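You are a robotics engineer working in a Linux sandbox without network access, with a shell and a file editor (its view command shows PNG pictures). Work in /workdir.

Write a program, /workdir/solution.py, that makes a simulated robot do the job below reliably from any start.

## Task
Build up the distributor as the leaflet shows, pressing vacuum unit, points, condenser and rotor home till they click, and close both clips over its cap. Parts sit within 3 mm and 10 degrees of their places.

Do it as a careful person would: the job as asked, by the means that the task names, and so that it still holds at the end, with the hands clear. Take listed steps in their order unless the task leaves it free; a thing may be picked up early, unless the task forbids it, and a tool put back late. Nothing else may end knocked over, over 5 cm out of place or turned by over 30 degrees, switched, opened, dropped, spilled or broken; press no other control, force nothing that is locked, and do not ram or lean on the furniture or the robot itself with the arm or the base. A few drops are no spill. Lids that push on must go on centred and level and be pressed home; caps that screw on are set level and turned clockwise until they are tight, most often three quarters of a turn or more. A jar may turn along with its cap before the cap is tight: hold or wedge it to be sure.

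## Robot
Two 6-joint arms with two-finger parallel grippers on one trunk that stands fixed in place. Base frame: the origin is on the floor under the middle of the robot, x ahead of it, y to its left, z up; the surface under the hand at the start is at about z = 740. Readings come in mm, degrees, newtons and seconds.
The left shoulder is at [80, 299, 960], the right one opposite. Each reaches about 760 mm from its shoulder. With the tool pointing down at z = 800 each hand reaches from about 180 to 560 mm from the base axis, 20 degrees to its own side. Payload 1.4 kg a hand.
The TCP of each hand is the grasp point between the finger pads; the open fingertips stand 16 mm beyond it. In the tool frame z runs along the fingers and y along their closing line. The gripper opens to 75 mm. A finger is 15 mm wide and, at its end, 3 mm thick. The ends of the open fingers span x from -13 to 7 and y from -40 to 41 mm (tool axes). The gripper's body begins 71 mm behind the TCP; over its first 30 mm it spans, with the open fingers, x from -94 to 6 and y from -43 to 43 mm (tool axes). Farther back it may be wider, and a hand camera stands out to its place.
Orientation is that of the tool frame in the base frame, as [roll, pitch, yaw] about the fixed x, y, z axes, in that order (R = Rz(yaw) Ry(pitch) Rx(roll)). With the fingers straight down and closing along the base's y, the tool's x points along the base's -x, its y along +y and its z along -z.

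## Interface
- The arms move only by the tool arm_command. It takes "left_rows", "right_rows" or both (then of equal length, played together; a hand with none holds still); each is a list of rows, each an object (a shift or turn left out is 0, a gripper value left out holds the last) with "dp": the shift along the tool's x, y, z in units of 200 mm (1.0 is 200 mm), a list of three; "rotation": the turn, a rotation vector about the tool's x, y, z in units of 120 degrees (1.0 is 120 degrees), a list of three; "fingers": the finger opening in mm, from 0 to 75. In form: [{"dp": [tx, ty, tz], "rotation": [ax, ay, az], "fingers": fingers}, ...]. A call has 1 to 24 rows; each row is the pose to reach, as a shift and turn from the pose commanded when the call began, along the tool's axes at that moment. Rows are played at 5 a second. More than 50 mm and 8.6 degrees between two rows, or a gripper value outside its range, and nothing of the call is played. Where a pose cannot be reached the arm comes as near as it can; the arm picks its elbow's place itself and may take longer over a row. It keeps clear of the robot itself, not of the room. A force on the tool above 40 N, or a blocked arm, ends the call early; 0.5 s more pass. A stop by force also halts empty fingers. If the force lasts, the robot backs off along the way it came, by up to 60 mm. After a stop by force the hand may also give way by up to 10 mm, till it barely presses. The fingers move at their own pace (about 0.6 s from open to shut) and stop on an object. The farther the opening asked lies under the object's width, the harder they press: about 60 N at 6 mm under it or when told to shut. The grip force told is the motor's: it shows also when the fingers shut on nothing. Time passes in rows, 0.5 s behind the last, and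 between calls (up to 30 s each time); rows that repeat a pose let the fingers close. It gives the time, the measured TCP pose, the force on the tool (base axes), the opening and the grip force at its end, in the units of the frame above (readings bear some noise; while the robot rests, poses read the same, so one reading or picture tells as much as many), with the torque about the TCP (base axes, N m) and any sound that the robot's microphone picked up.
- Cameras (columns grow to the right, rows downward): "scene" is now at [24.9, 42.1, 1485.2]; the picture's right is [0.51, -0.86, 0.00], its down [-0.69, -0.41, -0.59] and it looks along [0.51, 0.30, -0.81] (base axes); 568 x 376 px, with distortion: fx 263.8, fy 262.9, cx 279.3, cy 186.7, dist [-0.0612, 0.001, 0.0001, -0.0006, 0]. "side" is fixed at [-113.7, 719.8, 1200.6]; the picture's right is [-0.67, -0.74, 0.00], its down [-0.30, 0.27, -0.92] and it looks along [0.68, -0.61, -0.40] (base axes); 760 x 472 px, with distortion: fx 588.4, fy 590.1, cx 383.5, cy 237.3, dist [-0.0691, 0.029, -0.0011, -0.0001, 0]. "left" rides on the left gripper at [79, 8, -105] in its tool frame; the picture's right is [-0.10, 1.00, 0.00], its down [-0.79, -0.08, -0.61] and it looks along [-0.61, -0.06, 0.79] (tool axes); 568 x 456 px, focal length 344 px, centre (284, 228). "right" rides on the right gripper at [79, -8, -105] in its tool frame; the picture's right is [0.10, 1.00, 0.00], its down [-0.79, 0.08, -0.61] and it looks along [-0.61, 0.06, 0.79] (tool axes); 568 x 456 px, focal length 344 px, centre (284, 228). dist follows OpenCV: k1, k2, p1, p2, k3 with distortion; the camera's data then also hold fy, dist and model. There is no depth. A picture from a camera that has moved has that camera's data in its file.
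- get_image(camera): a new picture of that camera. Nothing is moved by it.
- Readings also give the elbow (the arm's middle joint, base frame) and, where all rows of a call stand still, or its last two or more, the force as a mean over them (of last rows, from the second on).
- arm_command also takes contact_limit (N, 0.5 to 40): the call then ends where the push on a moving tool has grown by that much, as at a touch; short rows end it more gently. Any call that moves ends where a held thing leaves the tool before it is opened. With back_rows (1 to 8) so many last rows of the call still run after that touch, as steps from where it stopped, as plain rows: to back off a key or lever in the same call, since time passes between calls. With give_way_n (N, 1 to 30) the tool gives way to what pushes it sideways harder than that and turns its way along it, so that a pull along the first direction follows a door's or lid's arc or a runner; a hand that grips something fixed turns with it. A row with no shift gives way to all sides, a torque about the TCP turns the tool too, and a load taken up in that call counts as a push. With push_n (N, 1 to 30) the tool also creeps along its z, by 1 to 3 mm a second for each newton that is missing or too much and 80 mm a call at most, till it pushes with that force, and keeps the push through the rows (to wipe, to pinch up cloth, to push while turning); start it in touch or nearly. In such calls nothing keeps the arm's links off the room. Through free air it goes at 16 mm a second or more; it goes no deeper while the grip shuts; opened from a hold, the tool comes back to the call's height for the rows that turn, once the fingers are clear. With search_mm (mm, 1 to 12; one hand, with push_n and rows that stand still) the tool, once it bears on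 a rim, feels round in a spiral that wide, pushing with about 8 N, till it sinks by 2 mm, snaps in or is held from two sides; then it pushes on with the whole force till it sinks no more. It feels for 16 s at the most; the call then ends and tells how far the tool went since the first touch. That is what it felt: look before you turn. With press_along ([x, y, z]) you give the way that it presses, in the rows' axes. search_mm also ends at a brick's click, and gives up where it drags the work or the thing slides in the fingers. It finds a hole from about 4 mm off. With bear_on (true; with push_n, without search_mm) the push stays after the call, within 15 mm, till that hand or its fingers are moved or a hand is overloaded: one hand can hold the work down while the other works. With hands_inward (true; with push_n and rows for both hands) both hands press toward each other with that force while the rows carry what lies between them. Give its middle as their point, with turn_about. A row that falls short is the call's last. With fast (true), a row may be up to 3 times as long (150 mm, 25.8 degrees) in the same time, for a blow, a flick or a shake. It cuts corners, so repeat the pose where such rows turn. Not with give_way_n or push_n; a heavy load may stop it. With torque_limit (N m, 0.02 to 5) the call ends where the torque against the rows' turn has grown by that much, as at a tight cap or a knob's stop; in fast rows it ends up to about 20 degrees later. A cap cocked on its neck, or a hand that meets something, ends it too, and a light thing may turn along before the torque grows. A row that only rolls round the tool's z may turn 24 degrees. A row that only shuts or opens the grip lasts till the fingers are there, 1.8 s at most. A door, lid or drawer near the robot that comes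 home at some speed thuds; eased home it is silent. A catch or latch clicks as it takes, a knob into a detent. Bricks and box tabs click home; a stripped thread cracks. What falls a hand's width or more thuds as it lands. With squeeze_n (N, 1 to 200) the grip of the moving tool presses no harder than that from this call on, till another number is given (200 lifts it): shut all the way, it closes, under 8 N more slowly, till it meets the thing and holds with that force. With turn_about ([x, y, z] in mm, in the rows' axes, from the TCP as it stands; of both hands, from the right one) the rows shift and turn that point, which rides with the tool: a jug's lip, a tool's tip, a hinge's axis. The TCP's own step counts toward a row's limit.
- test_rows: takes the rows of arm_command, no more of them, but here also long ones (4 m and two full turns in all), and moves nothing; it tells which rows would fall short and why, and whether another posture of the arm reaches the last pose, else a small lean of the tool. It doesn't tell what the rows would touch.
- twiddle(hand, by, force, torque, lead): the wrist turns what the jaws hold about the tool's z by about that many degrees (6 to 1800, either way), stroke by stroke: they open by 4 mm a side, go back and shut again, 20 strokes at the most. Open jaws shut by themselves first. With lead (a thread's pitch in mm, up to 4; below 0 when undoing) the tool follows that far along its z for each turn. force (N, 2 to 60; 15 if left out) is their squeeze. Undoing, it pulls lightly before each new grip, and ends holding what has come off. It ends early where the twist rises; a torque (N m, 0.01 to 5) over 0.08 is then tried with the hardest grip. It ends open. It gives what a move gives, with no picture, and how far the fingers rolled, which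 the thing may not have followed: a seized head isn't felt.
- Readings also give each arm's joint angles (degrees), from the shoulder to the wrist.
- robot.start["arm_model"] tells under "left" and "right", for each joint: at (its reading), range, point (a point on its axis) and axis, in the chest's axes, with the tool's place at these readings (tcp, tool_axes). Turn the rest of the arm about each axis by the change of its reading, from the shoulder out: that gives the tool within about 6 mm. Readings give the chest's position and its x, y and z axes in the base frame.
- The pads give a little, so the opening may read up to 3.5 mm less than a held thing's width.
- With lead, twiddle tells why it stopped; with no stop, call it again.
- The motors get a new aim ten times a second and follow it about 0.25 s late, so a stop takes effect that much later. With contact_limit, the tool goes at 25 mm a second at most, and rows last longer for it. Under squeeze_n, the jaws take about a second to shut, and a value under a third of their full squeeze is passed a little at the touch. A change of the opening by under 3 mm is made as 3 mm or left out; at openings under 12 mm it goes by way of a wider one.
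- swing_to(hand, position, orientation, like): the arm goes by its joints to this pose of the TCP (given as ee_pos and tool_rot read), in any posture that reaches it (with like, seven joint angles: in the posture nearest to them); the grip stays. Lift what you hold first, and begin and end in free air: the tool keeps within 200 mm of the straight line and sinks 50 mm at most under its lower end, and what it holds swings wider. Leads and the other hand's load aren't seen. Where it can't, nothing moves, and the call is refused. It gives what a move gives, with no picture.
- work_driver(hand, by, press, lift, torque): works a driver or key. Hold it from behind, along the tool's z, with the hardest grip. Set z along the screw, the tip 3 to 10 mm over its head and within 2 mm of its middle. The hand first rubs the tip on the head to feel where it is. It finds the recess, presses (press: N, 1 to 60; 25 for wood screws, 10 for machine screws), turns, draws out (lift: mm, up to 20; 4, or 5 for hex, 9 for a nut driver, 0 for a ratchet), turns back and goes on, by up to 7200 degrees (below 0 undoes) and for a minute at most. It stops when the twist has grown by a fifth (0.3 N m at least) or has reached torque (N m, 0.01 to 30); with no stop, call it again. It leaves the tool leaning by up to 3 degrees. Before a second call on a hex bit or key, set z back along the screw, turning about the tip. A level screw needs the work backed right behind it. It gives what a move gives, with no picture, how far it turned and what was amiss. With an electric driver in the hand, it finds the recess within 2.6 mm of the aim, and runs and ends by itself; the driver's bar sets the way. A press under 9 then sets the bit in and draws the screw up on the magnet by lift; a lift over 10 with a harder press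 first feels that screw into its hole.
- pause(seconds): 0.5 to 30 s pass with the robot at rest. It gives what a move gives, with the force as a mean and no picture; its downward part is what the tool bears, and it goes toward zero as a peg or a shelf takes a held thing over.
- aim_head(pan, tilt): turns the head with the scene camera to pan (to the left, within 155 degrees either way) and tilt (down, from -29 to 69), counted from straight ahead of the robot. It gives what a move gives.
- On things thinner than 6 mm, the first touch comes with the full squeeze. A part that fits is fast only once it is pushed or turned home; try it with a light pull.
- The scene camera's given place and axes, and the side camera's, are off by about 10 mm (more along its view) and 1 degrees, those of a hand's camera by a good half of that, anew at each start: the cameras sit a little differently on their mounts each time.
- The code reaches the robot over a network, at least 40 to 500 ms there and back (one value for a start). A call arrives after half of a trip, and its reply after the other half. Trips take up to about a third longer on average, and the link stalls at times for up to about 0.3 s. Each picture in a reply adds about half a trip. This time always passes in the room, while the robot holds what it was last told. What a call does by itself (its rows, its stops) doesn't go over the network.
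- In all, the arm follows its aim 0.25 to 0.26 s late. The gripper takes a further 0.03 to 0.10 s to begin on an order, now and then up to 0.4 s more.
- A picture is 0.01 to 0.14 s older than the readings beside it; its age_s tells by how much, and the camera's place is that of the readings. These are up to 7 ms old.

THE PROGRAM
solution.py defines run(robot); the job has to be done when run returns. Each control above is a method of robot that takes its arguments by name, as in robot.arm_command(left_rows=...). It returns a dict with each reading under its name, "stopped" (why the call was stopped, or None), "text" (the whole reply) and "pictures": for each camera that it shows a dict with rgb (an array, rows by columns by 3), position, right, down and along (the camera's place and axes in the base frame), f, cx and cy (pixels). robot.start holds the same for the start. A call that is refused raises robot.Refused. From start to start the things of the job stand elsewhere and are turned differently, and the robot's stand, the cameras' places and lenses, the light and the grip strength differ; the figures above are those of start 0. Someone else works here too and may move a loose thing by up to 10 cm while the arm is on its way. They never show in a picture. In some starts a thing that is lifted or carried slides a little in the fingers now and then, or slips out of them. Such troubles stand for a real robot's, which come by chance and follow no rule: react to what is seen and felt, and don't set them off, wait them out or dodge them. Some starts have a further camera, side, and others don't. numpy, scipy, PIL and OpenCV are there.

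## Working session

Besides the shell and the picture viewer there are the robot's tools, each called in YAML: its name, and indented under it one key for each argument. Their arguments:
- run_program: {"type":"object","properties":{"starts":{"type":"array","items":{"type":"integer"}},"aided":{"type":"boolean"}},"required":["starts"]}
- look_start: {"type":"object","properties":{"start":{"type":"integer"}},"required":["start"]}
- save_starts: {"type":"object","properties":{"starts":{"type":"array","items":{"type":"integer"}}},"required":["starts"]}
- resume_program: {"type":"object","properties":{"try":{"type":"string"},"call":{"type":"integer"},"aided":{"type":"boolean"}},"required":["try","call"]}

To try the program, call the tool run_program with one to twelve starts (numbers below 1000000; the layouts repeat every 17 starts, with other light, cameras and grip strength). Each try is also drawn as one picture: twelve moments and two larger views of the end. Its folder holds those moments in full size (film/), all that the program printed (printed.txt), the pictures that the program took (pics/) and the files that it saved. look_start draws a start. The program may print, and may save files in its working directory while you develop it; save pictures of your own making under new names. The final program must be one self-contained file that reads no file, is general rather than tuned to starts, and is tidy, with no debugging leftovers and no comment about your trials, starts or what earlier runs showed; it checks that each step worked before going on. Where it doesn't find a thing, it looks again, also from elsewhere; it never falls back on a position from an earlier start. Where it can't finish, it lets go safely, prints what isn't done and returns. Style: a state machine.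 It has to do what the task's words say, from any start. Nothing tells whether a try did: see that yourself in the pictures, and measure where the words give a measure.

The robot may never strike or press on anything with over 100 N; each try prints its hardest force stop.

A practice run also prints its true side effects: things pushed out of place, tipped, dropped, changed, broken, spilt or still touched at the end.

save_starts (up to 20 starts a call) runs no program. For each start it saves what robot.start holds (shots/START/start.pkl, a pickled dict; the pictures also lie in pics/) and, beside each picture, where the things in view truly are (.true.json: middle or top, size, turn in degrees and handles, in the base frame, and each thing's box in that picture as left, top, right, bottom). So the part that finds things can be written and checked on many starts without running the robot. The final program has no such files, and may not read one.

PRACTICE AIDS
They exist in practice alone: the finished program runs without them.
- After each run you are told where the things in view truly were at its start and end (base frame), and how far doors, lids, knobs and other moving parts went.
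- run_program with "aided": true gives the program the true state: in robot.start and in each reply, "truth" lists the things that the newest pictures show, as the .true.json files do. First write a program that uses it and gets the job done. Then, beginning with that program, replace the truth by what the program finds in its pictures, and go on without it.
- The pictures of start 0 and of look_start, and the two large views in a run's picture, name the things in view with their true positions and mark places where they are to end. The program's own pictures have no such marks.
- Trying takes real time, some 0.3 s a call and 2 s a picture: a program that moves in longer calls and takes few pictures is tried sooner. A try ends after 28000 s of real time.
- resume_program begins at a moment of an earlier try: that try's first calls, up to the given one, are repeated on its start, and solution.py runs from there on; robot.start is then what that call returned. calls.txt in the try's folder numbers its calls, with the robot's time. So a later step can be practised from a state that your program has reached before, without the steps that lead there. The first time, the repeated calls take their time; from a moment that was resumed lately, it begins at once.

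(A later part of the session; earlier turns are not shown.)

```bash
cd /workdir && cat src/f_plan.py src/g_crew.py
```

```text
# ----------------------------------------------------------------------------------------------
# Planning: room for the hand, routes, viewpoints, grasps and the seats of the parts
# ----------------------------------------------------------------------------------------------

HAND_CORNERS = np.array([[x, side * thick, z] for z, far, thick in zip(FINGER_Z, FINGER_FAR, FINGER_THICK)
                         for x in (far, FINGER_NEAR) for side in (-1, 1)])
CAMERA_MIDDLE, CAMERA_RADIUS = np.array([84, 0, -112]), 25


def box_gap(points, low, high):
    return np.linalg.norm(np.maximum(np.maximum(low - points, points - high), 0), axis=1)


def hand_gap(points, opening):
    """The least distance from the hand to points in the tool's axes."""
    x, y, z = points.T
    beside = np.abs(y) - opening / 2
    finger = np.array([np.maximum(0.74 * (np.interp(z, FINGER_Z, FINGER_FAR) - x), x - FINGER_NEAR),
                       np.maximum(-beside, beside - np.interp(z, FINGER_Z, FINGER_THICK)), np.maximum(z - 16, -71 - z)])
    finger = np.linalg.norm(np.maximum(finger, 0), axis=0) + np.minimum(finger.max(axis=0), 0)
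    body = box_gap(points, (-94, -50, -105), (12, 50, -66))
    motor = box_gap(points, (-44, 0, -170), (-44, 0, -105)) - 38
    camera = box_gap(points, (0, -8, CAMERA_MIDDLE[2]), CAMERA_MIDDLE + (0, 8, 0)) - CAMERA_RADIUS
    return float(min(finger.min(), body.min(), motor.min(), camera.min()))


def bench_gap(tool, opening):
    """The height of the hand's lowest point over the bench."""
    corners = HAND_CORNERS + np.sign(HAND_CORNERS * [0, 1, 0]) * opening / 2
    return min((corners @ tool[2, :3]).min(), CAMERA_MIDDLE @ tool[2, :3] - CAMERA_RADIUS) + tool[2, 3] - TABLE


def things_gap(things, tool, opening, enough=30):
    """The least distance from the hand to some things; more than enough is not told apart."""
    gap, back = enough, inv(tool)
    for thing in things:
        if hand_gap(carry(back, thing.middle)[None], opening) < thing.kind.mesh.radius + gap:
            gap = min(gap, hand_gap(carry(back @ thing.frame, thing.kind.cloud), opening))
    return gap


def points_gap(things, points, enough):
    gap = enough
    for thing in things:
        local = carry(inv(thing.frame), points)
        local = local[box_gap(local, thing.kind.mesh.low, thing.kind.mesh.high) < gap]
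        if len(local):
            gap = min(gap, thing.kind.tree.query(local, distance_upper_bound=gap)[0].min())
    return gap


def arm_gap(things, arm, joints, opening, floor=0):
    """The room that the arm and its load have at these joint angles."""
    frames = arm.true_frames(joints)
    tool, forearm = frames[6], np.linspace(frames[2, :3, 3], frames[3, :3, 3], 6)
    gap = min(bench_gap(tool, opening) - floor, things_gap(things, tool, opening),
              points_gap(things, np.vstack([forearm, frames[4, :3, 3]]), 80) - 50)
    if arm.load:
        mesh = arm.load.kind.mesh
        points = carry(tool @ arm.load.frame, mesh.cloud(mesh.radius / 5))
        gap = min(gap, points[:, 2].min() - TABLE - floor, points_gap(things, points, 30))
    return gap


def raised(arm, tool, height):
    """Joint angles that hold the tool so much higher, drawn in as far as the arm's reach demands."""
    inward = unit((arm.foot - tool[:3, 3]) * [1, 1, 0])
    for drawn in np.arange(0, 2.01, 0.125) * height:
        joints = arm.joints_for(shift(*(height * UP + drawn * inward)) @ tool)
        if joint_room(joints) > 1:
            return joints
    return None


def route(things, arm, goal, floor=0):
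    """Joint angles that lead clear of everything to the goal: up, across and down."""
    start, opening = arm.joints, arm.opening
    ends = [(joints, arm.tool_at(joints), arm_gap(things, arm, joints, opening, floor)) for joints in (start, goal)]

    def clear(a, b):
        way = step_between(arm.tool_at(a), arm.tool_at(b))
        for joints in np.linspace(a, b, math.ceil(max(norm(way[:3]) / 15, np.abs(b - a).max() / 5)) + 1)[1:]:
            place = arm.tool_at(joints)[:3, 3]
            needed = min(24, *(gap - 2 + 0.15 * max(norm(place - tool[:3, 3]) - 10, 0) for _, tool, gap in ends))
            if arm_gap(things, arm, joints, opening, floor) < needed:
                return False
        return True

    for level in TABLE + np.arange(0, 361, 40):
        corners = [joints if tool[2, 3] > level else raised(arm, tool, level - tool[2, 3]) for joints, tool, _ in ends]
        if all(corner is not None for corner in corners):
            path = [start, *corners, goal]
            if clear(*corners) and clear(*path[:2]) and clear(*path[2:]):
                return path[1:]
    return None


def viewpoints(things, arm, point, distance, floor=0):
    """Joint angles from which the arm's camera shows a point clear of the fingers, the best first."""
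    found, outward = [], heading(point - arm.foot)
    for turn, tilt in itertools.product(range(-100, 101, 25), (-15, 0, 15, 30, 42)):
        rot = rz(outward + turn) @ ry(-tilt) @ DOWN
        eye = point - distance * rot @ [-sin(19), 0, cos(19)]
        joints = arm.joints_for(pose(rot, eye - rot @ arm.mount[:3, 3]))
        if joint_room(joints) > 4 and arm_gap(things, arm, joints, arm.opening, floor) > 20:
            hidden = points_gap([t for t in things if norm(t.middle - point) > t.kind.mesh.radius],
                                np.linspace(point, eye, 25)[2:], 15) < 15
            found.append((abs(turn) / 100 + abs(tilt - 5) / 30 + 3 * hidden, joints))
    return sorted(found, key=lambda entry: entry[0])


class Grasp:
    """A way to hold a part: the tool's pose in the part's axes. A firm one will do for seating it."""

    def __init__(self, tool, middle, width, play, cost=0.0, firm=True):
        self.tool, self.middle, self.width, self.play, self.cost, self.firm = tool, middle, width, play, cost, firm
        self.opening = width + 2 * play

    def skewed(self, frame):
        """Rougher grasps of the part at a frame, turned about the vertical and leaning sideways."""
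        for turn, lean in itertools.product((0, -20, 20), (0, -11, 11, -21, 21)):
            if turn or lean:
                level = np.cross(frame[2, :3], self.tool[:3, 1])
                rot = rotmat(frame[2, :3] * turn) @ rotmat(unit(level) * lean)
                tool = pose(rot, self.middle) @ shift(*-self.middle) @ self.tool
                yield Grasp(tool, self.middle, self.width, self.play + 1, self.cost + abs(turn) / 15 + abs(lean) / 8, False)


def grasps(kind, middle, width, turns, tilts, depths, play=6, cost=0.0, firm=True, axes=LEVEL):
    """Grasps that come down on a point, closing along y turned about z and tilted about that line."""
    found = []
    for turn, tilt, depth in itertools.product(turns, tilts, depths):
        tool = pose(axes @ rz(turn) @ ry(tilt) @ DOWN, middle) @ shift(-2, 0, -depth)
        if hand_gap(carry(inv(tool), kind.cloud), width + 2 * play) > 0.9:
            found.append(Grasp(tool, np.array(middle, float), width, play, cost + 0.15 * (depth - depths[0]), firm))
    return found


ROUND, HALVES, QUARTERS = range(0, 360, 15), (0, 180), (90, 270)
ALL_TILTS, SOME_TILTS = range(-180, 180, 9), (0, -10, 10, -20, 20, -30, 30, -40, 40, -48, 48)
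GRASPS = {
    VACUUM: grasps(VACUUM, (-36.8, 0, 0), 45.6, HALVES, range(-72, 73, 6), (4,), play=8),
    PLATE: grasps(PLATE, (0, 0, 13), 23.2, ROUND, SOME_TILTS, (9, 11, 13), play=4),
    POINTS: grasps(POINTS, (0, 0, 9.5), 28, QUARTERS, ALL_TILTS, (9, 11, 13))
    + grasps(POINTS, (-8.5, 0, 9.5), 13.6, HALVES, ALL_TILTS, (11, 13), cost=1, firm=False)
    + grasps(POINTS, (-8.5, 0, 8.4), 17, HALVES, ALL_TILTS, (11, 13, 14.5), cost=1, firm=False, axes=rx(90)),
    CONDENSER: grasps(CONDENSER, (0, 0, 10), 24, QUARTERS, ALL_TILTS, (10, 12))
    + grasps(CONDENSER, (0, 0, 8.8), 16.4, HALVES, SOME_TILTS, (11, 13), cost=1, firm=False),
    SHAFT: grasps(SHAFT, (0, 0, 88), 11.6, ROUND, range(-60, 61, 10), (7, 10), play=4)
    + grasps(SHAFT, (0, 0, 45), 11.8, ROUND, (85, 100, 115, 130, -85, -100, -115, -130), (10,), cost=1, firm=False)
    + grasps(SHAFT, (0, 0, 88), 11.6, ROUND, (70, -70, 80, -80), (10,), play=4, cost=1, firm=False),
    WEIGHT: sum((grasps(WEIGHT, (22 * cos(a), 22 * sin(a), 5.5), 15.3, (a + 90, a + 270), SOME_TILTS, (12, 13.5), 5,
                        abs(a - 40) / 40, 15 < a < 75) for a in (10, 25, 40, 55, 70, 82)), []),
    ROTOR: grasps(ROTOR, (0, 0, 9.5), 24, ROUND, SOME_TILTS, (9, 12)),
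    CAP: grasps(CAP, (0, 0, 89), 17.2, ROUND, SOME_TILTS, (3, 8), play=5),
}


class Seat:
    """Where a part belongs on its base, from which way it comes and how deep it goes in."""

    def __init__(self, kind, base, frames, depth, way=-UP, clicks=False, let_go=0.0):
        self.kind, self.base, self.frames, self.depth, self.way = kind, base, frames, depth, np.array(way, float)
        self.clicks, self.let_go = clicks, let_go


def turns_at(place, turns):
    return [pose(rz(turn), place) for turn in turns]


SEATS = [
    Seat(VACUUM, HOUSING, [shift(-30.8, 0, 54)], 12.7, way=(1, 0, 0), clicks=True),
    Seat(PLATE, HOUSING, [shift(0, 0, 74)], 10),
    Seat(POINTS, PLATE, [shift(0, 25.5, 4)], 4.4, clicks=True),
    Seat(CONDENSER, PLATE, turns_at((0, -25.5, 4), HALVES), 4.4, clicks=True),
    Seat(SHAFT, HOUSING, turns_at((0, 0, 39.3), ROUND), 52.7),
    Seat(SHAFT, HOUSING, turns_at((0, 0, 33), HALVES), 59),
    Seat(WEIGHT, SHAFT, turns_at((0, 0, 72), (90,)), 11.3, let_go=5),
    Seat(WEIGHT, SHAFT, turns_at((0, 0, 72), (270,)), 11.3, let_go=5),
    Seat(ROTOR, SHAFT, turns_at((0, 0, 84.3), (270,)), 9.7, clicks=True),
    Seat(CAP, HOUSING, turns_at((0, 0, 78), HALVES), 6),
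]


class Move:
    """A part's way from where it lies: the arm, the grasp, and its seat or a stop on the bench."""

    def __init__(self, cost, arm, grasp, goal, final):
        self.cost, self.arm, self.grasp, self.goal, self.final = cost, arm, grasp, goal, final


def cheapest(costs, count):
    return dict(sorted(costs.items(), key=lambda item: item[1])[:count])


class Planner:
    """Finds a grasp that serves both where a part lies and at its seat, or else a stop between."""

    def __init__(self, arms, others, part, seat, base):
        self.others, self.part, self.seat, self.base = others, part, seat, base
        self.way = base[:3, :3] @ seat.way
        self.choices = list(itertools.product(arms, GRASPS[part.kind]))

    @staticmethod
    def awkwardness(arm, tool, rise):
        """The cost of a tool pose for an arm that must get there from a rise away."""
        joints = arm.joints_for(tool)
        if joint_room(joints) < 2.5 or joint_room(arm.joints_for(shift(*rise) @ tool)) < 0.5:
            return math.inf
        return (angle_between(tool[:3, 2], -UP) / 35) ** 2 + max(0, 1 - joint_room(joints) / 15) * 2

    def reachable(self, frame, choices, low=0.8):
        """The cost of those pairs of an arm and a grasp that get at the part over an empty bench."""
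        costs = {}
        for arm, grasp in choices:
            tool = frame @ grasp.tool
            if tool[2, 2] < -0.6 and abs(tool[2, 1]) < 0.4 and bench_gap(tool, grasp.opening) > low:
                lean = abs(tool[2, 1])
                cost = self.awkwardness(arm, tool, 10 * UP) + grasp.cost + 5 * lean
                if cost < math.inf and (lean < 0.2 or not grasp.firm):
                    costs[arm, grasp] = cost
        return costs

    def room(self, tool, opening, rise):
        return min(things_gap(self.others, shift(*(share * rise)) @ tool, opening, 10) for share in (0, 0.4, 1))

    def level_choices(self, up):
        """The pairs of an arm and a grasp that come from above and close level, given the part's upward way."""
        return [(arm, grasp) for arm, grasp in self.choices
                if abs(up @ grasp.tool[:3, 1]) < 0.2 and up @ grasp.tool[:3, 2] < -0.6]

    def picks(self):
        """The cost of each way to pick the part up, with rough ways only where there is no good one."""
        def roomy(choices):
            costs = {}
            for (arm, grasp), cost in cheapest(self.reachable(frame, choices), 400).items():
                room = self.room(frame @ grasp.tool, grasp.opening, 40 * UP)
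                if room > 2:
                    costs[arm, grasp] = cost + (10 - room) / 3
            return costs

        frame = self.part.frame
        level = self.level_choices(frame[2, :3])
        costs = roomy(level)
        if min(costs.values(), default=math.inf) > 5:
            costs.update(roomy((arm, rough) for arm, grasp in level for rough in grasp.skewed(frame)))
        return costs

    def blindness(self, arm, tool, goal):
        """The cost of a poor view of the seat from the camera."""
        camera = shift(*(-self.way * self.seat.depth)) @ tool @ arm.mount
        mouth = goal[:3, 3] - self.way * self.seat.depth
        _, down, along = carry(inv(camera), mouth)
        steep = angle_between(mouth - camera[:3, 3], -UP)
        return max(0, -down / along - 0.35) * 25 + max(0, steep - 60) / 10 + max(0, 18 - steep) / 4

    def seatings(self, choices, enough=12):
        """The cheapest moves by which these pairs of an arm and a grasp seat the part."""
        options, rise = [], -self.way * (self.seat.depth + 8)
        for ((arm, grasp), before), frame in itertools.product(choices.items(), self.seat.frames):
            goal = self.base @ frame
            tool = shift(*(-self.way * self.seat.let_go)) @ goal @ grasp.tool
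            if grasp.firm and tool[2, 2] < -0.6 and bench_gap(tool, grasp.opening) > 4:
                cost = before + self.awkwardness(arm, tool, rise)
                if cost < math.inf:
                    options.append((Move(cost + self.blindness(arm, tool, goal), arm, grasp, goal, True), tool))
        moves = {}
        for move, tool in sorted(options, key=lambda option: option[0].cost):
            if len(moves) < enough and (move.arm, move.grasp) not in moves:
                room = self.room(tool, move.grasp.width + 2, rise)
                if room > 0.3:
                    move.cost += max(0, 4 - room) / 2
                    moves[move.arm, move.grasp] = move
        return moves

    def ways_down(self):
        """The turns in which the part may be let go on the bench, each with the one that it comes to rest in."""
        kind = self.part.kind
        now = kind.lying_near(self.part.frame)[:3, :3]
        if kind is SHAFT:
            now = ry(65) @ rz(heading((-now[2, 0], now[2, 1])))
        yield now, now
        for rest in (rest[:3, :3] for rest in kind.rests if kind in (POINTS, CONDENSER, ROTOR)):
            if abs(rest[2] @ now[2]) < 0.5:
                yield rest @ rotmat(unit(np.cross(now[2], rest[2])) * 24), rest

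    def relay(self, picks, spots):
        """The move to the stop on the bench from which the seat is best reached, or None."""
        picks, best, resting = cheapest(picks, 50), None, self.part.kind.resting
        for held, rest in self.ways_down():
            seatings = self.seatings({choice: 0 for choice in self.level_choices(rest[2])}, 60)
            for spot, turn in itertools.product(spots, range(0, 360, 30)):
                goal = pose(rz(turn), spot) @ resting(held)
                puts = {choice: cost + picks[choice] for choice, cost in self.reachable(goal, picks, -1).items()}
                if puts:
                    onward = self.reachable(pose(rz(turn), spot) @ resting(rest), seatings)
                    onward = sorted(cost + seatings[choice].cost for choice, cost in onward.items())
                    onward = np.mean(onward[:4]) if len(onward) > 1 else 20 - 5 * rest[2, 2] + abs(spot[1]) / 100
                    for (arm, grasp), cost in cheapest(puts, 3).items():
                        if ((best is None or cost + onward < best.cost)
                                and self.room(goal @ grasp.tool, grasp.opening, 40 * UP) > 9):
                            best = Move(cost + onward, arm, grasp, goal, False)
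        return best

    def plan(self, picks, spots):
        """The best move for these ways to hold the part, or None."""
        move = min(self.seatings(picks).values(), key=lambda move: move.cost, default=None)
        if move is None or move.cost > 7:
            relay = self.relay(picks, spots)
            if relay and (move is None or relay.cost + 4 < move.cost):
                return relay
        return move
# ----------------------------------------------------------------------------------------------
# Moving about and looking
# ----------------------------------------------------------------------------------------------

LOOSE = [CAP, PLATE, SHAFT, VACUUM, ROTOR, BLOCK, POINTS, WEIGHT, WEIGHT, CONDENSER]


def clip_frame(housing, side, angle):
    return housing @ pose(rz(90 - 90 * side)) @ pose(rx(-angle), CLIP_PIVOT)


class Crew:
    """The two arms, of which one works while the other is parked, and what they know of the bench."""

    def __init__(self, robot):
        self.link = Link(robot)
        self.arms = [Arm(self.link, name) for name in ("left", "right")]
        self.world = World(self.arms)
        self.floor, self.working, self.visited = 130, None, []
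        self.wood = np.zeros(GRID.shape[:2])

    @property
    def housing(self):
        return self.world.find(HOUSING)[0]

    @staticmethod
    def parking(arm):
        return nominal_joints(arm.side, pose(DOWN, (200, 420 * arm.side, 980)))

    def park(self):
        if self.working:
            self.travel(self.working, self.parking(self.working))
            self.working = None

    def travel(self, arm, goal, opening=None):
        """Takes an arm to joint angles on a route clear of everything known."""
        if self.working is not arm:
            self.park()
        self.working = arm
        path = goal is not None and route(self.world.things, arm, goal, self.floor)
        if not path:
            raise Setback(f"the {arm.name} arm finds no route")
        arm.tweak = np.eye(4)
        if not arm.aim_known:
            arm.go(path[:1])
            arm.swing(path[0])
        arm.go(path)
        if opening is not None and abs(arm.opening - opening) > 2:
            arm.set_fingers(opening)

    def look(self, arm):
        view = View(arm, self.link.picture(arm.name))
        if arm.load is None and len(self.world.mounts[arm]) < 5:
            self.world.measure_mount(view)
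        return view

    def look_at(self, point, distance, arms=None, worth=None):
        """Looks at a point from a good place that has not been used for it before."""
        options = []
        for arm in arms or self.arms:
            for cost, joints in viewpoints(self.world.things, arm, point, distance, self.floor):
                repeats = sum(other is arm and np.abs(joints - seen).max() < 12 for other, seen in self.visited[-12:])
                cost += 2 * repeats + 0.5 * (arm is not self.working) + norm(point - arm.foot) / 200
                options.append((cost - (worth(arm, joints) if worth else 0), arm, joints))
        for _, arm, joints in sorted(options, key=lambda option: option[0])[:6]:
            if arm is not self.working or route(self.world.things, arm, joints, self.floor):
                self.travel(arm, joints)
                self.visited.append((arm, joints))
                return self.look(arm)
        return None

    def sweep(self, interest, limit):
        """Yields views of the bench that go where the interest is greatest and use it up."""
        interest = interest.astype(np.float32)
        for _ in range(limit):
            smooth = cv2.GaussianBlur(interest, (0, 0), 40 / GRID_PACE)
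            point = GRID[np.unravel_index(smooth.argmax(), smooth.shape)]
            interest *= 1 - 0.6 * (np.linalg.norm(GRID - point, axis=2) < 70)
            view = self.look_at(point, 350) or self.look_at(point, 430)
            if view:
                yield view
                interest *= 1 - 0.8 * self.note_bench(view)

    def note_bench(self, view):
        """Notes where a view shows bare bench, and returns all of the grid that it shows well."""
        self.world.cover(view)
        pixels, free = view.shows(GRID)
        self.wood += free * view.picture.evidence(pixels, BENCH)
        return cv2.erode(free.astype(np.uint8), np.ones((13, 13), np.uint8))

    def bench(self):
        """The part of the grid that belongs to the job: round the housing and not under the leaflet."""
        x, y, _ = np.moveaxis(carry(inv(self.housing.frame), GRID), -1, 0)
        behind, beside, _ = np.moveaxis(carry(inv(self.world.find(LEAFLET)[0].frame), GRID), -1, 0)
        return (np.abs(x) < 250) & (np.abs(y) < 470) & ((behind < 0) | (np.abs(beside) > 210))

    def spot(self, view, kinds, region, anyhow=False):
        """Adds the things of these kinds that a view shows in a region to the map."""
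        for kind in kinds:
            self.world.cover(view)
            rests = kind.rests if anyhow or kind is SHAFT else kind.rests[:2 if kind is POINTS else 1]
            fits = [self.world.identify(view, kind, point, rests) for point in self.world.spots(view, kind, region)]
            fits = [fit for fit in fits if fit and fit.convincing]
            if fits:
                self.world.add(view, kind, max(fits, key=lambda fit: fit.score))

    def missing(self, kinds):
        return [kind for index, kind in enumerate(kinds) if kinds[:index].count(kind) >= len(self.world.find(kind))]

    def find_housing(self):
        ahead = (GRID[..., 0] > 320) & (np.linalg.norm(GRID[..., :2], axis=2) < 680)
        for view in self.sweep(ahead * np.exp(-(GRID[..., 1] / 400) ** 2) * (GRID[..., 0] < 560), 16):
            self.spot(view, [HOUSING], ahead)
            if self.world.find(HOUSING):
                return view
        raise Setback("the housing was not found")

    def calibrate(self, arm):
        """Looks at the housing from the places that tell most about an arm's errors."""
        def worth(_, joints):
            slopes = self.world.slopes_to(arm, joints, self.housing) / VIEW_NOISE[:, None]
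            return 0.5 * np.linalg.slogdet(np.eye(6) + slopes @ self.world.covariance @ slopes.T)[1]

        views = []
        for _ in range(7):
            view = (self.look_at(self.housing.middle, 250, [arm], worth)
                    or self.look_at(self.housing.middle, 400, [arm], worth))
            if view and self.world.track(view, self.housing):
                views.append(view)
            if view is None or len(views) == 4:
                break
        return views

    def survey(self):
        """Finds the housing, learns the arms' errors by it, and finds the leaflet and the parts."""
        for arm in sorted(self.arms, key=lambda arm: -arm.side * arm.tool[1, 3]):
            arm.swing(self.parking(arm))
        views = [self.find_housing()]
        self.world.things.append(Thing(LEAFLET, self.housing.frame @ shift(110, 0, 0)))
        for arm in sorted(self.arms, key=lambda arm: arm is not self.working):
            views += self.calibrate(arm)
        self.housing.anchor(np.eye(6) * 0.02 ** 2)
        self.world.things += [Thing(CLIP, clip_frame(self.housing.frame, side, CLIP_OPEN)) for side in (1, -1)]
        self.world.place_leaflet(views)
        interest = self.bench().astype(float)
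        for view in views:
            self.spot(view, self.missing(LOOSE), self.bench())
            interest *= 1 - 0.8 * self.note_bench(view)
        for count, view in enumerate(self.sweep(interest, 20)):
            views.append(view)
            self.study(view, self.missing(LOOSE), self.bench(), anyhow=count > 9)
            if not self.missing(LOOSE):
                break
        self.world.place_leaflet(views)
        self.floor = 0

    def study(self, view, kinds, region, anyhow):
        """Measures the large things that a view shows and looks for those that are missing."""
        for kind in (HOUSING, CAP, PLATE):
            for thing in self.world.find(kind):
                self.world.track(view, thing)
        self.spot(view, kinds, region, anyhow)
```

```bash
cd /workdir && cat src/c_fit.py src/z_dev.py exp/e8.py
```

```text
# ----------------------------------------------------------------------------------------------
# Fitting meshes to pictures
# ----------------------------------------------------------------------------------------------


# Colours against the bench's wood, as logarithms: red over green, blue over green, brightness.
# Each row has a material, its share of that material, the mean and the spread.
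SHADES = [
    (BENCH, 0.66, -0.00, 0.02, -0.04, 0.028, 0.039, 0.121),
    (BENCH, 0.34, 0.04, -0.03, -0.34, 0.028, 0.039, 0.229),
    (ALLOY, 0.78, -0.12, 0.20, 0.01, 0.028, 0.039, 0.269),
    (ALLOY, 0.22, -0.01, 0.04, -0.33, 0.028, 0.046, 0.156),
    (BLUE, 0.58, -0.25, 0.42, -0.51, 0.032, 0.039, 0.285),
    (BLUE, 0.42, -0.25, 0.40, -0.70, 0.163, 0.182, 0.460),
    (STEEL, 0.52, -0.11, 0.21, -0.02, 0.028, 0.039, 0.317),
    (STEEL, 0.29, 0.04, -0.04, -0.45, 0.028, 0.039, 0.194),
    (STEEL, 0.19, -0.03, 0.09, -0.32, 0.028, 0.048, 0.304),
    (DARK, 0.58, -0.16, 0.26, -0.64, 0.030, 0.039, 0.316),
    (DARK, 0.42, -0.01, 0.06, -1.11, 0.054, 0.088, 0.398),
    (BRASS, 0.43, 0.13, -0.37, -0.55, 0.042, 0.058, 0.160),
    (BRASS, 0.35, 0.04, -0.21, -0.30, 0.043, 0.069, 0.167),
    (BRASS, 0.23, -0.05, -0.05, 0.12, 0.028, 0.077, 0.176),
    (RED, 1.00, 0.54, 0.04, -0.50, 0.190, 0.066, 0.313),
    (ORANGE, 0.60, 0.23, -0.14, -0.23, 0.113, 0.124, 0.198),
    (ORANGE, 0.40, 0.49, -0.32, -0.84, 0.047, 0.068, 0.153),
    (MAROON, 0.69, 0.26, -0.00, -1.07, 0.055, 0.078, 0.208),
    (MAROON, 0.31, 0.09, 0.13, -0.66, 0.083, 0.063, 0.311),
    (BLACK, 0.53, -0.14, 0.25, -1.37, 0.050, 0.053, 0.549),
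    (BLACK, 0.47, 0.02, 0.03, -0.86, 0.044, 0.080, 0.481),
    (BEECH, 0.67, 0.08, -0.15, -0.41, 0.040, 0.082, 0.199),
    (BEECH, 0.33, 0.07, -0.16, -0.09, 0.043, 0.085, 0.183),
    (PAPER, 1.00, -0.15, 0.30, 0.24, 0.030, 0.039, 0.121),
]
SHADE_LOW, SHADE_STEP, SHADE_COUNT = np.array([-0.8, -0.9, -2.8]), np.array([0.03, 0.035, 0.1]), (64, 64, 36)


def evidence_table():
    """For each colour and material: from -1 where the colour speaks against it to 1 where for it."""
    colours = SHADE_LOW + SHADE_STEP * np.indices(SHADE_COUNT).reshape(3, -1).T
    density = np.full((len(colours), PAPER + 1), 0.01)
    for material, share, *numbers in SHADES:
        mean, spread = np.reshape(numbers, (2, 3))
        density[:, material] += share / spread.prod() / (1 + np.sum(((colours - mean) / spread) ** 2, axis=1) / 8) ** 5.5
    odds = density / np.maximum(density[:, :1], density.max(axis=1, keepdims=True) / 12)
    odds[:, BENCH] = density[:, BENCH] / density[:, 1:].max(axis=1)
    return np.clip(np.log(odds) / 2, -1, 1).astype(np.float32)


EVIDENCE = evidence_table()


class Picture:
    """A hand camera's picture with its gradients and colours."""

    def __init__(self, data):
        rgb = np.asarray(data["rgb"], np.uint8)
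        self.focal, self.centre = float(data["f"]), np.array([data["cx"], data["cy"]], float) - 0.5
        self.size = np.array(rgb.shape[1::-1])
        axes = np.array([data["right"], data["down"], data["along"]]).T
        self.frame = pose(Rotation.from_matrix(axes).as_matrix(), data["position"])
        self.rgb = cv2.GaussianBlur(rgb.astype(np.float32), (0, 0), 0.6)
        self.dx = cv2.Scharr(self.rgb, cv2.CV_32F, 1, 0, scale=1 / 32)
        self.dy = cv2.Scharr(self.rgb, cv2.CV_32F, 0, 1, scale=1 / 32)
        self.shades = np.clip(np.rint((self.colours() - SHADE_LOW) / SHADE_STEP), 0, np.array(SHADE_COUNT) - 1)
        self.shades = np.ravel_multi_index(self.shades.astype(int).transpose(2, 0, 1), SHADE_COUNT)

    def colours(self):
        some = self.rgb[::4, ::4].reshape(-1, 3) + 1
        red, blue = some[:, 0] / some[:, 1], some[:, 2] / some[:, 1]
        wood = some[(red > 1.05) & (red < 1.45) & (blue > 0.5) & (blue < 0.88) & (some[:, 1] > 60)]
        usual = np.array([180, 150, 105])
        logs = np.log(self.rgb * (usual / np.median(np.vstack([wood, usual]), axis=0)) + 8) - np.log(usual + 8)
        return logs @ np.array([[1, 0, 1 / 3], [-1, -1, 1 / 3], [0, 1, 1 / 3]])

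    def evidence(self, pixels, materials):
        """How much the colours at the pixels speak for the materials."""
        x, y = np.moveaxis(np.clip(np.rint(pixels), 0, self.size - 1).astype(int), -1, 0)
        return EVIDENCE[self.shades[y, x], materials]

    def project(self, points):
        """Pixels of points in the camera's axes."""
        return points[..., :2] / np.maximum(points[..., 2:], 1.0) * self.focal + self.centre

    def rays(self, pixels):
        flat = (np.asarray(pixels, float) - self.centre) / self.focal
        return np.concatenate([flat, np.ones_like(flat[..., :1])], axis=-1)

    def holds(self, pixels, border=3):
        return np.all((pixels >= border) & (pixels <= self.size - 1 - border), axis=-1)

    def edge_strength(self, pixels, normals):
        """How clearly an edge runs through the pixels (n x m x 2) across the normals (n x 2)."""
        dx, dy = sample(self.dx, pixels), sample(self.dy, pixels)
        nx, ny = normals[:, 0, None, None], normals[:, 1, None, None]
        across = np.sqrt(np.mean((dx * nx + dy * ny) ** 2, axis=2))
        along = np.sqrt(np.mean((dx * ny - dy * nx) ** 2, axis=2))
        level = sample(self.rgb, pixels).mean(axis=2)
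        return np.maximum(across - along, 0) / (0.035 * level + 2.5)


def sample(image, pixels):
    pixels = np.asarray(pixels, np.float32)
    return cv2.remap(image, pixels[..., 0], pixels[..., 1], cv2.INTER_LINEAR, borderMode=cv2.BORDER_REPLICATE)


class Scenery:
    """The triangles that face a camera, ready to be hit by its rays."""

    def __init__(self, picture, bodies):
        corners, normals, owner, material = [], [], [], []
        for index, (mesh, frame) in enumerate(bodies):
            triangles = carry(frame, mesh.points)[mesh.faces]
            turned = mesh.normals @ frame[:3, :3].T
            keep = (np.sum(turned * triangles[:, 0], axis=1) < -1e-3) & (triangles[:, :, 2].min(axis=1) > 5)
            corners.append(triangles[keep])
            normals.append(turned[keep])
            material.append(mesh.material[keep])
            owner.append(np.full(keep.sum(), index))
        corners, normals = np.vstack(corners), np.vstack(normals)
        self.picture = picture
        self.normals = np.vstack([normals, np.zeros(3)])
        self.owner, self.material = np.concatenate(owner + [[-1]]), np.concatenate(material + [[-1]])
        pixels = picture.project(corners)
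        self.low, self.high = pixels.min(axis=1), pixels.max(axis=1)
        self.walls = np.cross(np.roll(corners, -1, axis=1), corners)
        self.nearness = normals / np.sum(normals * corners[:, 0], axis=1, keepdims=True)

    def hit(self, pixels):
        """The nearest triangle at each pixel (-1 for none), its depth, and whether the first body is there."""
        face, depth, first = np.full(len(pixels), -1), np.full(len(pixels), 1e5), np.zeros(len(pixels), bool)
        rays = self.picture.rays(pixels)
        tiles = np.floor(pixels / 48).astype(int) @ [1, 1000]
        for tile in np.unique(tiles):
            these = np.nonzero(tiles == tile)[0]
            near = np.nonzero(np.all((self.high >= pixels[these].min(axis=0))
                                     & (self.low <= pixels[these].max(axis=0)), axis=1))[0]
            if len(near):
                ray = rays[these]
                inside = (ray @ self.walls[near, 0].T >= 0) & (ray @ self.walls[near, 1].T >= 0)
                nearness = (ray @ self.nearness[near].T) * (inside & (ray @ self.walls[near, 2].T >= 0))
                best = nearness.max(axis=1)
                face[these] = np.where(best > 0, near[nearness.argmax(axis=1)], -1)
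                depth[these] = 1 / np.maximum(best, 1e-5)
                first[these] = np.any(nearness[:, self.owner[near] == 0] > 0, axis=1)
        return face, depth, first


class Outline:
    """Points on the edges of a mesh that a picture ought to show."""

    def __init__(self, picture, mesh, frame, others=(), spacing=3.0):
        points = carry(frame, mesh.points)
        facing = np.sum(mesh.normals @ frame[:3, :3].T * points[mesh.faces[:, 0]], axis=1) < 0
        fronts = facing[mesh.edge_faces].sum(axis=1)
        edges = mesh.edges[(fronts == 1) | (mesh.sharp & (fronts == 2))]
        edges = edges[points[edges, 2].min(axis=1) > 20]
        span = picture.project(points[edges[:, 1]]) - picture.project(points[edges[:, 0]])
        length = np.linalg.norm(span, axis=1) + 1e-9
        count = np.clip(np.ceil(length / spacing), 1, 200).astype(int)
        which = np.repeat(np.arange(len(edges)), count)
        share = ((np.arange(len(which)) - (np.cumsum(count) - count)[which] + 0.5) / count[which])[:, None]
        local = mesh.points[edges[which, 0]] * (1 - share) + mesh.points[edges[which, 1]] * share
        seen = carry(frame, local)
        pixels = picture.project(seen)
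        normals = (span[:, ::-1] * [1, -1] / length[:, None])[which]
        scenery = Scenery(picture, [(mesh, frame), *others])
        face, depth, _ = scenery.hit(np.vstack([pixels, pixels + 0.4 * normals, pixels - 0.4 * normals]))
        (_, one, two), (middle, first, second) = face.reshape(3, -1), depth.reshape(3, -1)
        differ = ((scenery.material[one] != scenery.material[two]) | (np.abs(first - second) > 4)
                  | (np.sum(scenery.normals[one] * scenery.normals[two], axis=1) < cos(25)))
        own = (scenery.owner[one] == 0) | (scenery.owner[two] == 0)
        keep = differ & own & (middle > seen[:, 2] - 0.3) & picture.holds(pixels)
        self.local, self.pixels, self.normals = local[keep], pixels[keep], normals[keep]
        self.length = (length / count)[which][keep]
        self.sides = np.stack([scenery.material[one], scenery.material[two]], 1)[keep]


def pixel_slopes(picture, frame, local, normals):
    """How far edge points move across their edges for each of the six numbers of a step."""
    seen = carry(frame, local)
    across = np.column_stack([normals, -np.sum(normals * seen[:, :2], axis=1) / seen[:, 2]])
    across = (across * picture.focal / seen[:, 2:]) @ frame[:3, :3]
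    return np.hstack([across, np.cross(local, across) * DEG])


def edge_peaks(picture, outline, reach):
    """The places and clearness of the edges that lie across each outline point."""
    offsets = np.arange(-reach - 0.5, reach + 0.75, 0.5)
    strength = picture.edge_strength(outline.pixels[:, None] + offsets[None, :, None] * outline.normals[:, None],
                                     outline.normals)
    strength = cv2.GaussianBlur(strength, (3, 1), 0)
    before, here, after = strength[:, :-2], strength[:, 1:-1], strength[:, 2:]
    peak = (here > before) & (here >= after)
    places = offsets[1:-1] + 0.25 * (after - before) / np.maximum(2 * here - before - after, 1e-6) * peak
    return places, peak * here ** 2 / (here ** 2 + 0.6)


def match_edges(places, clearness, moved, width):
    """Each point's distance to its likeliest edge and the trust in that edge."""
    odds = clearness * np.exp(-0.5 * ((places - moved[:, None]) / width) ** 2)
    total = odds.sum(axis=1) + 1e-9
    return (odds * places).sum(axis=1) / total - moved, total / (total + 0.35)


class Painting:
    """The materials that a picture ought to show on a mesh, and the bench close round it."""

    def __init__(self, picture, mesh, frame, others=(), count=500):
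        corners = picture.project(carry(frame, mesh.points))
        low, high = corners.min(axis=0), corners.max(axis=0)
        pace = max(math.sqrt(np.prod(high - low) / count), 1.0)
        grid = np.stack(np.meshgrid(*[np.arange(a - 2 * pace, b + 2 * pace, pace)
                                      for a, b in zip(low, high)]), axis=-1)
        pixels = grid.reshape(-1, 2)
        scenery = Scenery(picture, [(mesh, frame), *others])
        face, _, whole = scenery.hit(pixels)
        own, inside = scenery.owner[face] == 0, picture.holds(pixels, 0)
        near = cv2.dilate(own.reshape(grid.shape[:2]).astype(np.uint8), np.ones((5, 5), np.uint8)).ravel() > 0
        keep = inside & (own | (near & (face < 0)))
        self.pixels, self.own = pixels[keep], own[keep]
        self.materials = np.where(own, scenery.material[face], BENCH)[keep]
        self.shown = self.own.sum() / max(whole.sum(), 1)

    def agreement(self, picture, offsets=np.zeros((1, 2))):
        """How well the picture's colours agree, at most 1, with the painting moved by each offset."""
        weights = np.where(self.own, 0.65 / max(self.own.sum(), 1), 0.35 / max((~self.own).sum(), 1))
        return picture.evidence(self.pixels + offsets[:, None], self.materials) @ weights / max(weights.sum(), 0.1)


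class Fit:
    """A mesh laid on a picture, starting from a guess in the camera's axes and its covariance."""

    def __init__(self, picture, mesh, guess, doubt, others=()):
        self.picture, self.mesh, self.guess, self.doubt, self.others = picture, mesh, guess, doubt, others
        self.frame, self.grip, self.support, self.colour, self.shown = guess, np.zeros((6, 6)), 0.0, -1.0, 0.0

    @property
    def score(self):
        return self.support + 0.5 * self.colour

    @property
    def plausible(self):
        return self.support > 0.3 and self.score > 0.5

    @property
    def convincing(self):
        return self.support > 0.36 and self.score > 0.68 and self.shown > 0.7

    def slide(self):
        """Moves the mesh across the picture to where the colours agree best."""
        slopes = pixel_slopes(self.picture, self.frame, np.tile(self.mesh.middle, (2, 1)), np.eye(2))
        spread = slopes @ self.doubt @ slopes.T + 0.1 * np.eye(2)
        reach = np.minimum(3 * np.sqrt(np.diag(spread)), 70)
        painting = Painting(self.picture, self.mesh, self.frame, self.others)
        best = np.zeros(2)
        for span in (reach, reach / 6):
            offsets = best + np.stack(np.meshgrid(*np.linspace(-span, span, 15).T), axis=-1).reshape(-1, 2)
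            agreement = painting.agreement(self.picture, offsets)
            index = np.argmax(agreement - 0.004 * np.sum(offsets @ np.linalg.inv(spread) * offsets, axis=1))
            best, self.colour, self.shown = offsets[index], float(agreement[index]), painting.shown
        self.frame = self.frame @ step_pose(self.doubt @ slopes.T @ np.linalg.solve(spread, best))
        return self

    def turned(self, angle):
        """A new fit that starts from this one, turned about the mesh's z."""
        turn = pose(rz(angle))
        back = adjoint(inv(turn))
        fit = Fit(self.picture, self.mesh, self.guess @ turn, back @ self.doubt @ back.T, self.others)
        fit.frame = self.frame @ turn
        return fit

    def held_back(self):
        """The further step that the edges would have asked for without the guess."""
        pull = np.linalg.solve(self.doubt, step_between(self.guess, self.frame))
        return np.linalg.solve(self.grip + 1e-3 * np.eye(6), pull)

    def outline(self):
        return Outline(self.picture, self.mesh, self.frame, self.others)

    def settle(self, widths=(2.5, 1.6, 1.1, 0.8)):
        """Draws the mesh's edges onto those of the picture. The grip tells how firmly they hold it."""
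        prior = np.linalg.inv(self.doubt)
        for width in widths:
            outline = self.outline()
            if len(outline.pixels) < 8:
                self.support = 0.0
                return self
            places, clearness = edge_peaks(self.picture, outline, max(3, 2.5 * width))
            slopes = pixel_slopes(self.picture, self.frame, outline.local, outline.normals)
            step, so_far = np.zeros(6), step_between(self.guess, self.frame)
            for _ in range(6):
                miss, trust = match_edges(places, clearness, slopes @ step, width)
                weighted = slopes.T * (trust * outline.length / (10 * width ** 2))
                self.grip = weighted @ slopes
                step += np.linalg.solve(self.grip + prior, weighted @ miss - prior @ (step + so_far))
            self.frame = self.frame @ step_pose(step)
            self.support = float(trust @ outline.length / outline.length.sum())
        painting = Painting(self.picture, self.mesh, self.frame, self.others)
        self.colour, self.shown = float(painting.agreement(self.picture)[0]), painting.shown
        return self


class FingerFit(Fit):
    """The fingers laid on the picture of their own camera, by their dark silhouette."""

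    def outline(self):
        outline = Outline(self.picture, self.mesh, self.frame, spacing=4)
        keep = (outline.sides.min(axis=1) < 0) & (outline.local[:, 2] > -46)
        vars(outline).update({name: values[keep] for name, values in vars(outline).items()})
        return outline

    def slide(self):
        outline = self.outline()
        outward = (np.where(outline.sides[:, :1] < 0, 2.5, -2.5) * outline.normals)[:, None]
        shifts = np.array(list(itertools.product(np.arange(-15, 15.1, 1.5), repeat=3)))
        pixels = self.picture.project(carry(self.frame, outline.local[:, None] + shifts))
        light = np.log(self.picture.rgb.mean(axis=2) + 8)
        contrast = np.clip(sample(light, pixels + outward) - sample(light, pixels - outward), -0.3, 0.5)
        self.frame = self.frame @ shift(*shifts[contrast.mean(axis=0).argmax()])
        return self


# ---------------------------------------------------------------- development only
import pickle, sys, os
np.set_printoptions(precision=2, suppress=True, linewidth=200)
LOG = open('log.txt', 'w', buffering=1)
DEV = dict(calls=0, pics=0, truth={}, t=0.0)
def note(*a): print(f"[{DEV['calls']} t{DEV['t']:.0f} p{DEV['pics']}]", *[np.round(x, 2) if isinstance(x, (float, np.ndarray)) else x for x in a], file=LOG)
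class Tap:
    def __init__(s, robot): s.r = robot; s.start = robot.start; s.Refused = robot.Refused; s.f = open('tape.pkl', 'wb'); pickle.dump(('start', {}, dict(robot.start)), s.f)
    def __getattr__(s, name):
        def f(**k):
            r = getattr(s.r, name)(**k); DEV['calls'] += 1; DEV['t'] = r.get('t', DEV['t']); DEV['pics'] += name == 'get_image'
            pickle.dump((name, k, {a: b for a, b in r.items() if a != 'pictures' or name == 'get_image'}), s.f); s.f.flush()
            if 'truth' in r: DEV['truth'] = r['truth']
            if name == 'get_image': DEV['rgb'] = r['pictures'][k['camera']]['rgb']
            if name != 'get_image':
                extra = [l for l in r['text'].split('\n') if not l.startswith(('left', 'right', 't:', 'chest', 'head'))]
                if r['stopped'] or any(w in r['text'] for w in ('click', 'thud', 'sound', 'heard', 'crack')): note('TEXT', r['stopped'], extra)
            return r
        return f
_pinit = Picture.__init__
def pinit(s, d): _pinit(s, d); s.raw = d['rgb']; s.no = DEV['pics']
Picture.__init__ = pinit
os.makedirs('fits', exist_ok=True)
def shot(fit, label, size=220):
    pic = fit.picture; u = pic.project(carry(fit.frame, fit.mesh.points)); c = (u.min(0) + u.max(0)) / 2; h = (u.max(0) - u.min(0)).max() / 2 * 1.3 + 8; z = size / (2 * h)
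    M = np.array([[-z, 0, size / 2 + z * c[0]], [0, -z, size / 2 + z * c[1]]]); im = cv2.warpAffine(np.ascontiguousarray(pic.raw[:, :, ::-1]), M, (size, size), flags=cv2.INTER_CUBIC)
    for p in fit.outline().pixels[::1 if z > 1.5 else 2]: cv2.circle(im, tuple(np.round((M @ [*p, 1]) * 8).astype(int)), 3, (0, 0, 255), -1, cv2.LINE_AA, 3)
    for k, t in enumerate((f'p{pic.no} {label}', f'{fit.support:.2f} {fit.colour:.2f} {fit.shown:.2f}')):
        cv2.putText(im, t, (2, 12 + 13 * k), 0, .42, (0, 0, 0), 3); cv2.putText(im, t, (2, 12 + 13 * k), 0, .42, (0, 255, 255), 1)
    DEV['n'] = DEV.get('n', 0) + 1; cv2.imwrite(f"fits/{DEV['n']:03d}_p{pic.no:03d}_{label.replace(' ', '_')}.png", im)
_record = World.record
def record(s, view, thing, fit):
    before = step_between(inv(view.camera) @ thing.frame, fit.frame); _record(s, view, thing, fit); shot(fit, thing.kind.name[:6])
    note('  saw', view.arm.name[0], thing.kind.name, f'{fit.support:.2f} {fit.colour:.2f} {fit.shown:.2f}', 'at', thing.middle, 'miss', before, 'noise', view.noise)
World.record = record
def run(robot):
    crew=Crew(Tap(robot)); t=time.process_time()
    try: crew.survey()
    finally:
        print('cpu',round(time.process_time()-t),'pics',DEV['pics'],'missing',[k.name for k in crew.missing(LOOSE)])
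        for t in crew.world.things: note(t.kind.name,t.middle,heading(t.frame[:,0]),t.frame[2,:3])
        for a in crew.arms: note(a.errors,np.array(crew.world.mounts[a]))
```

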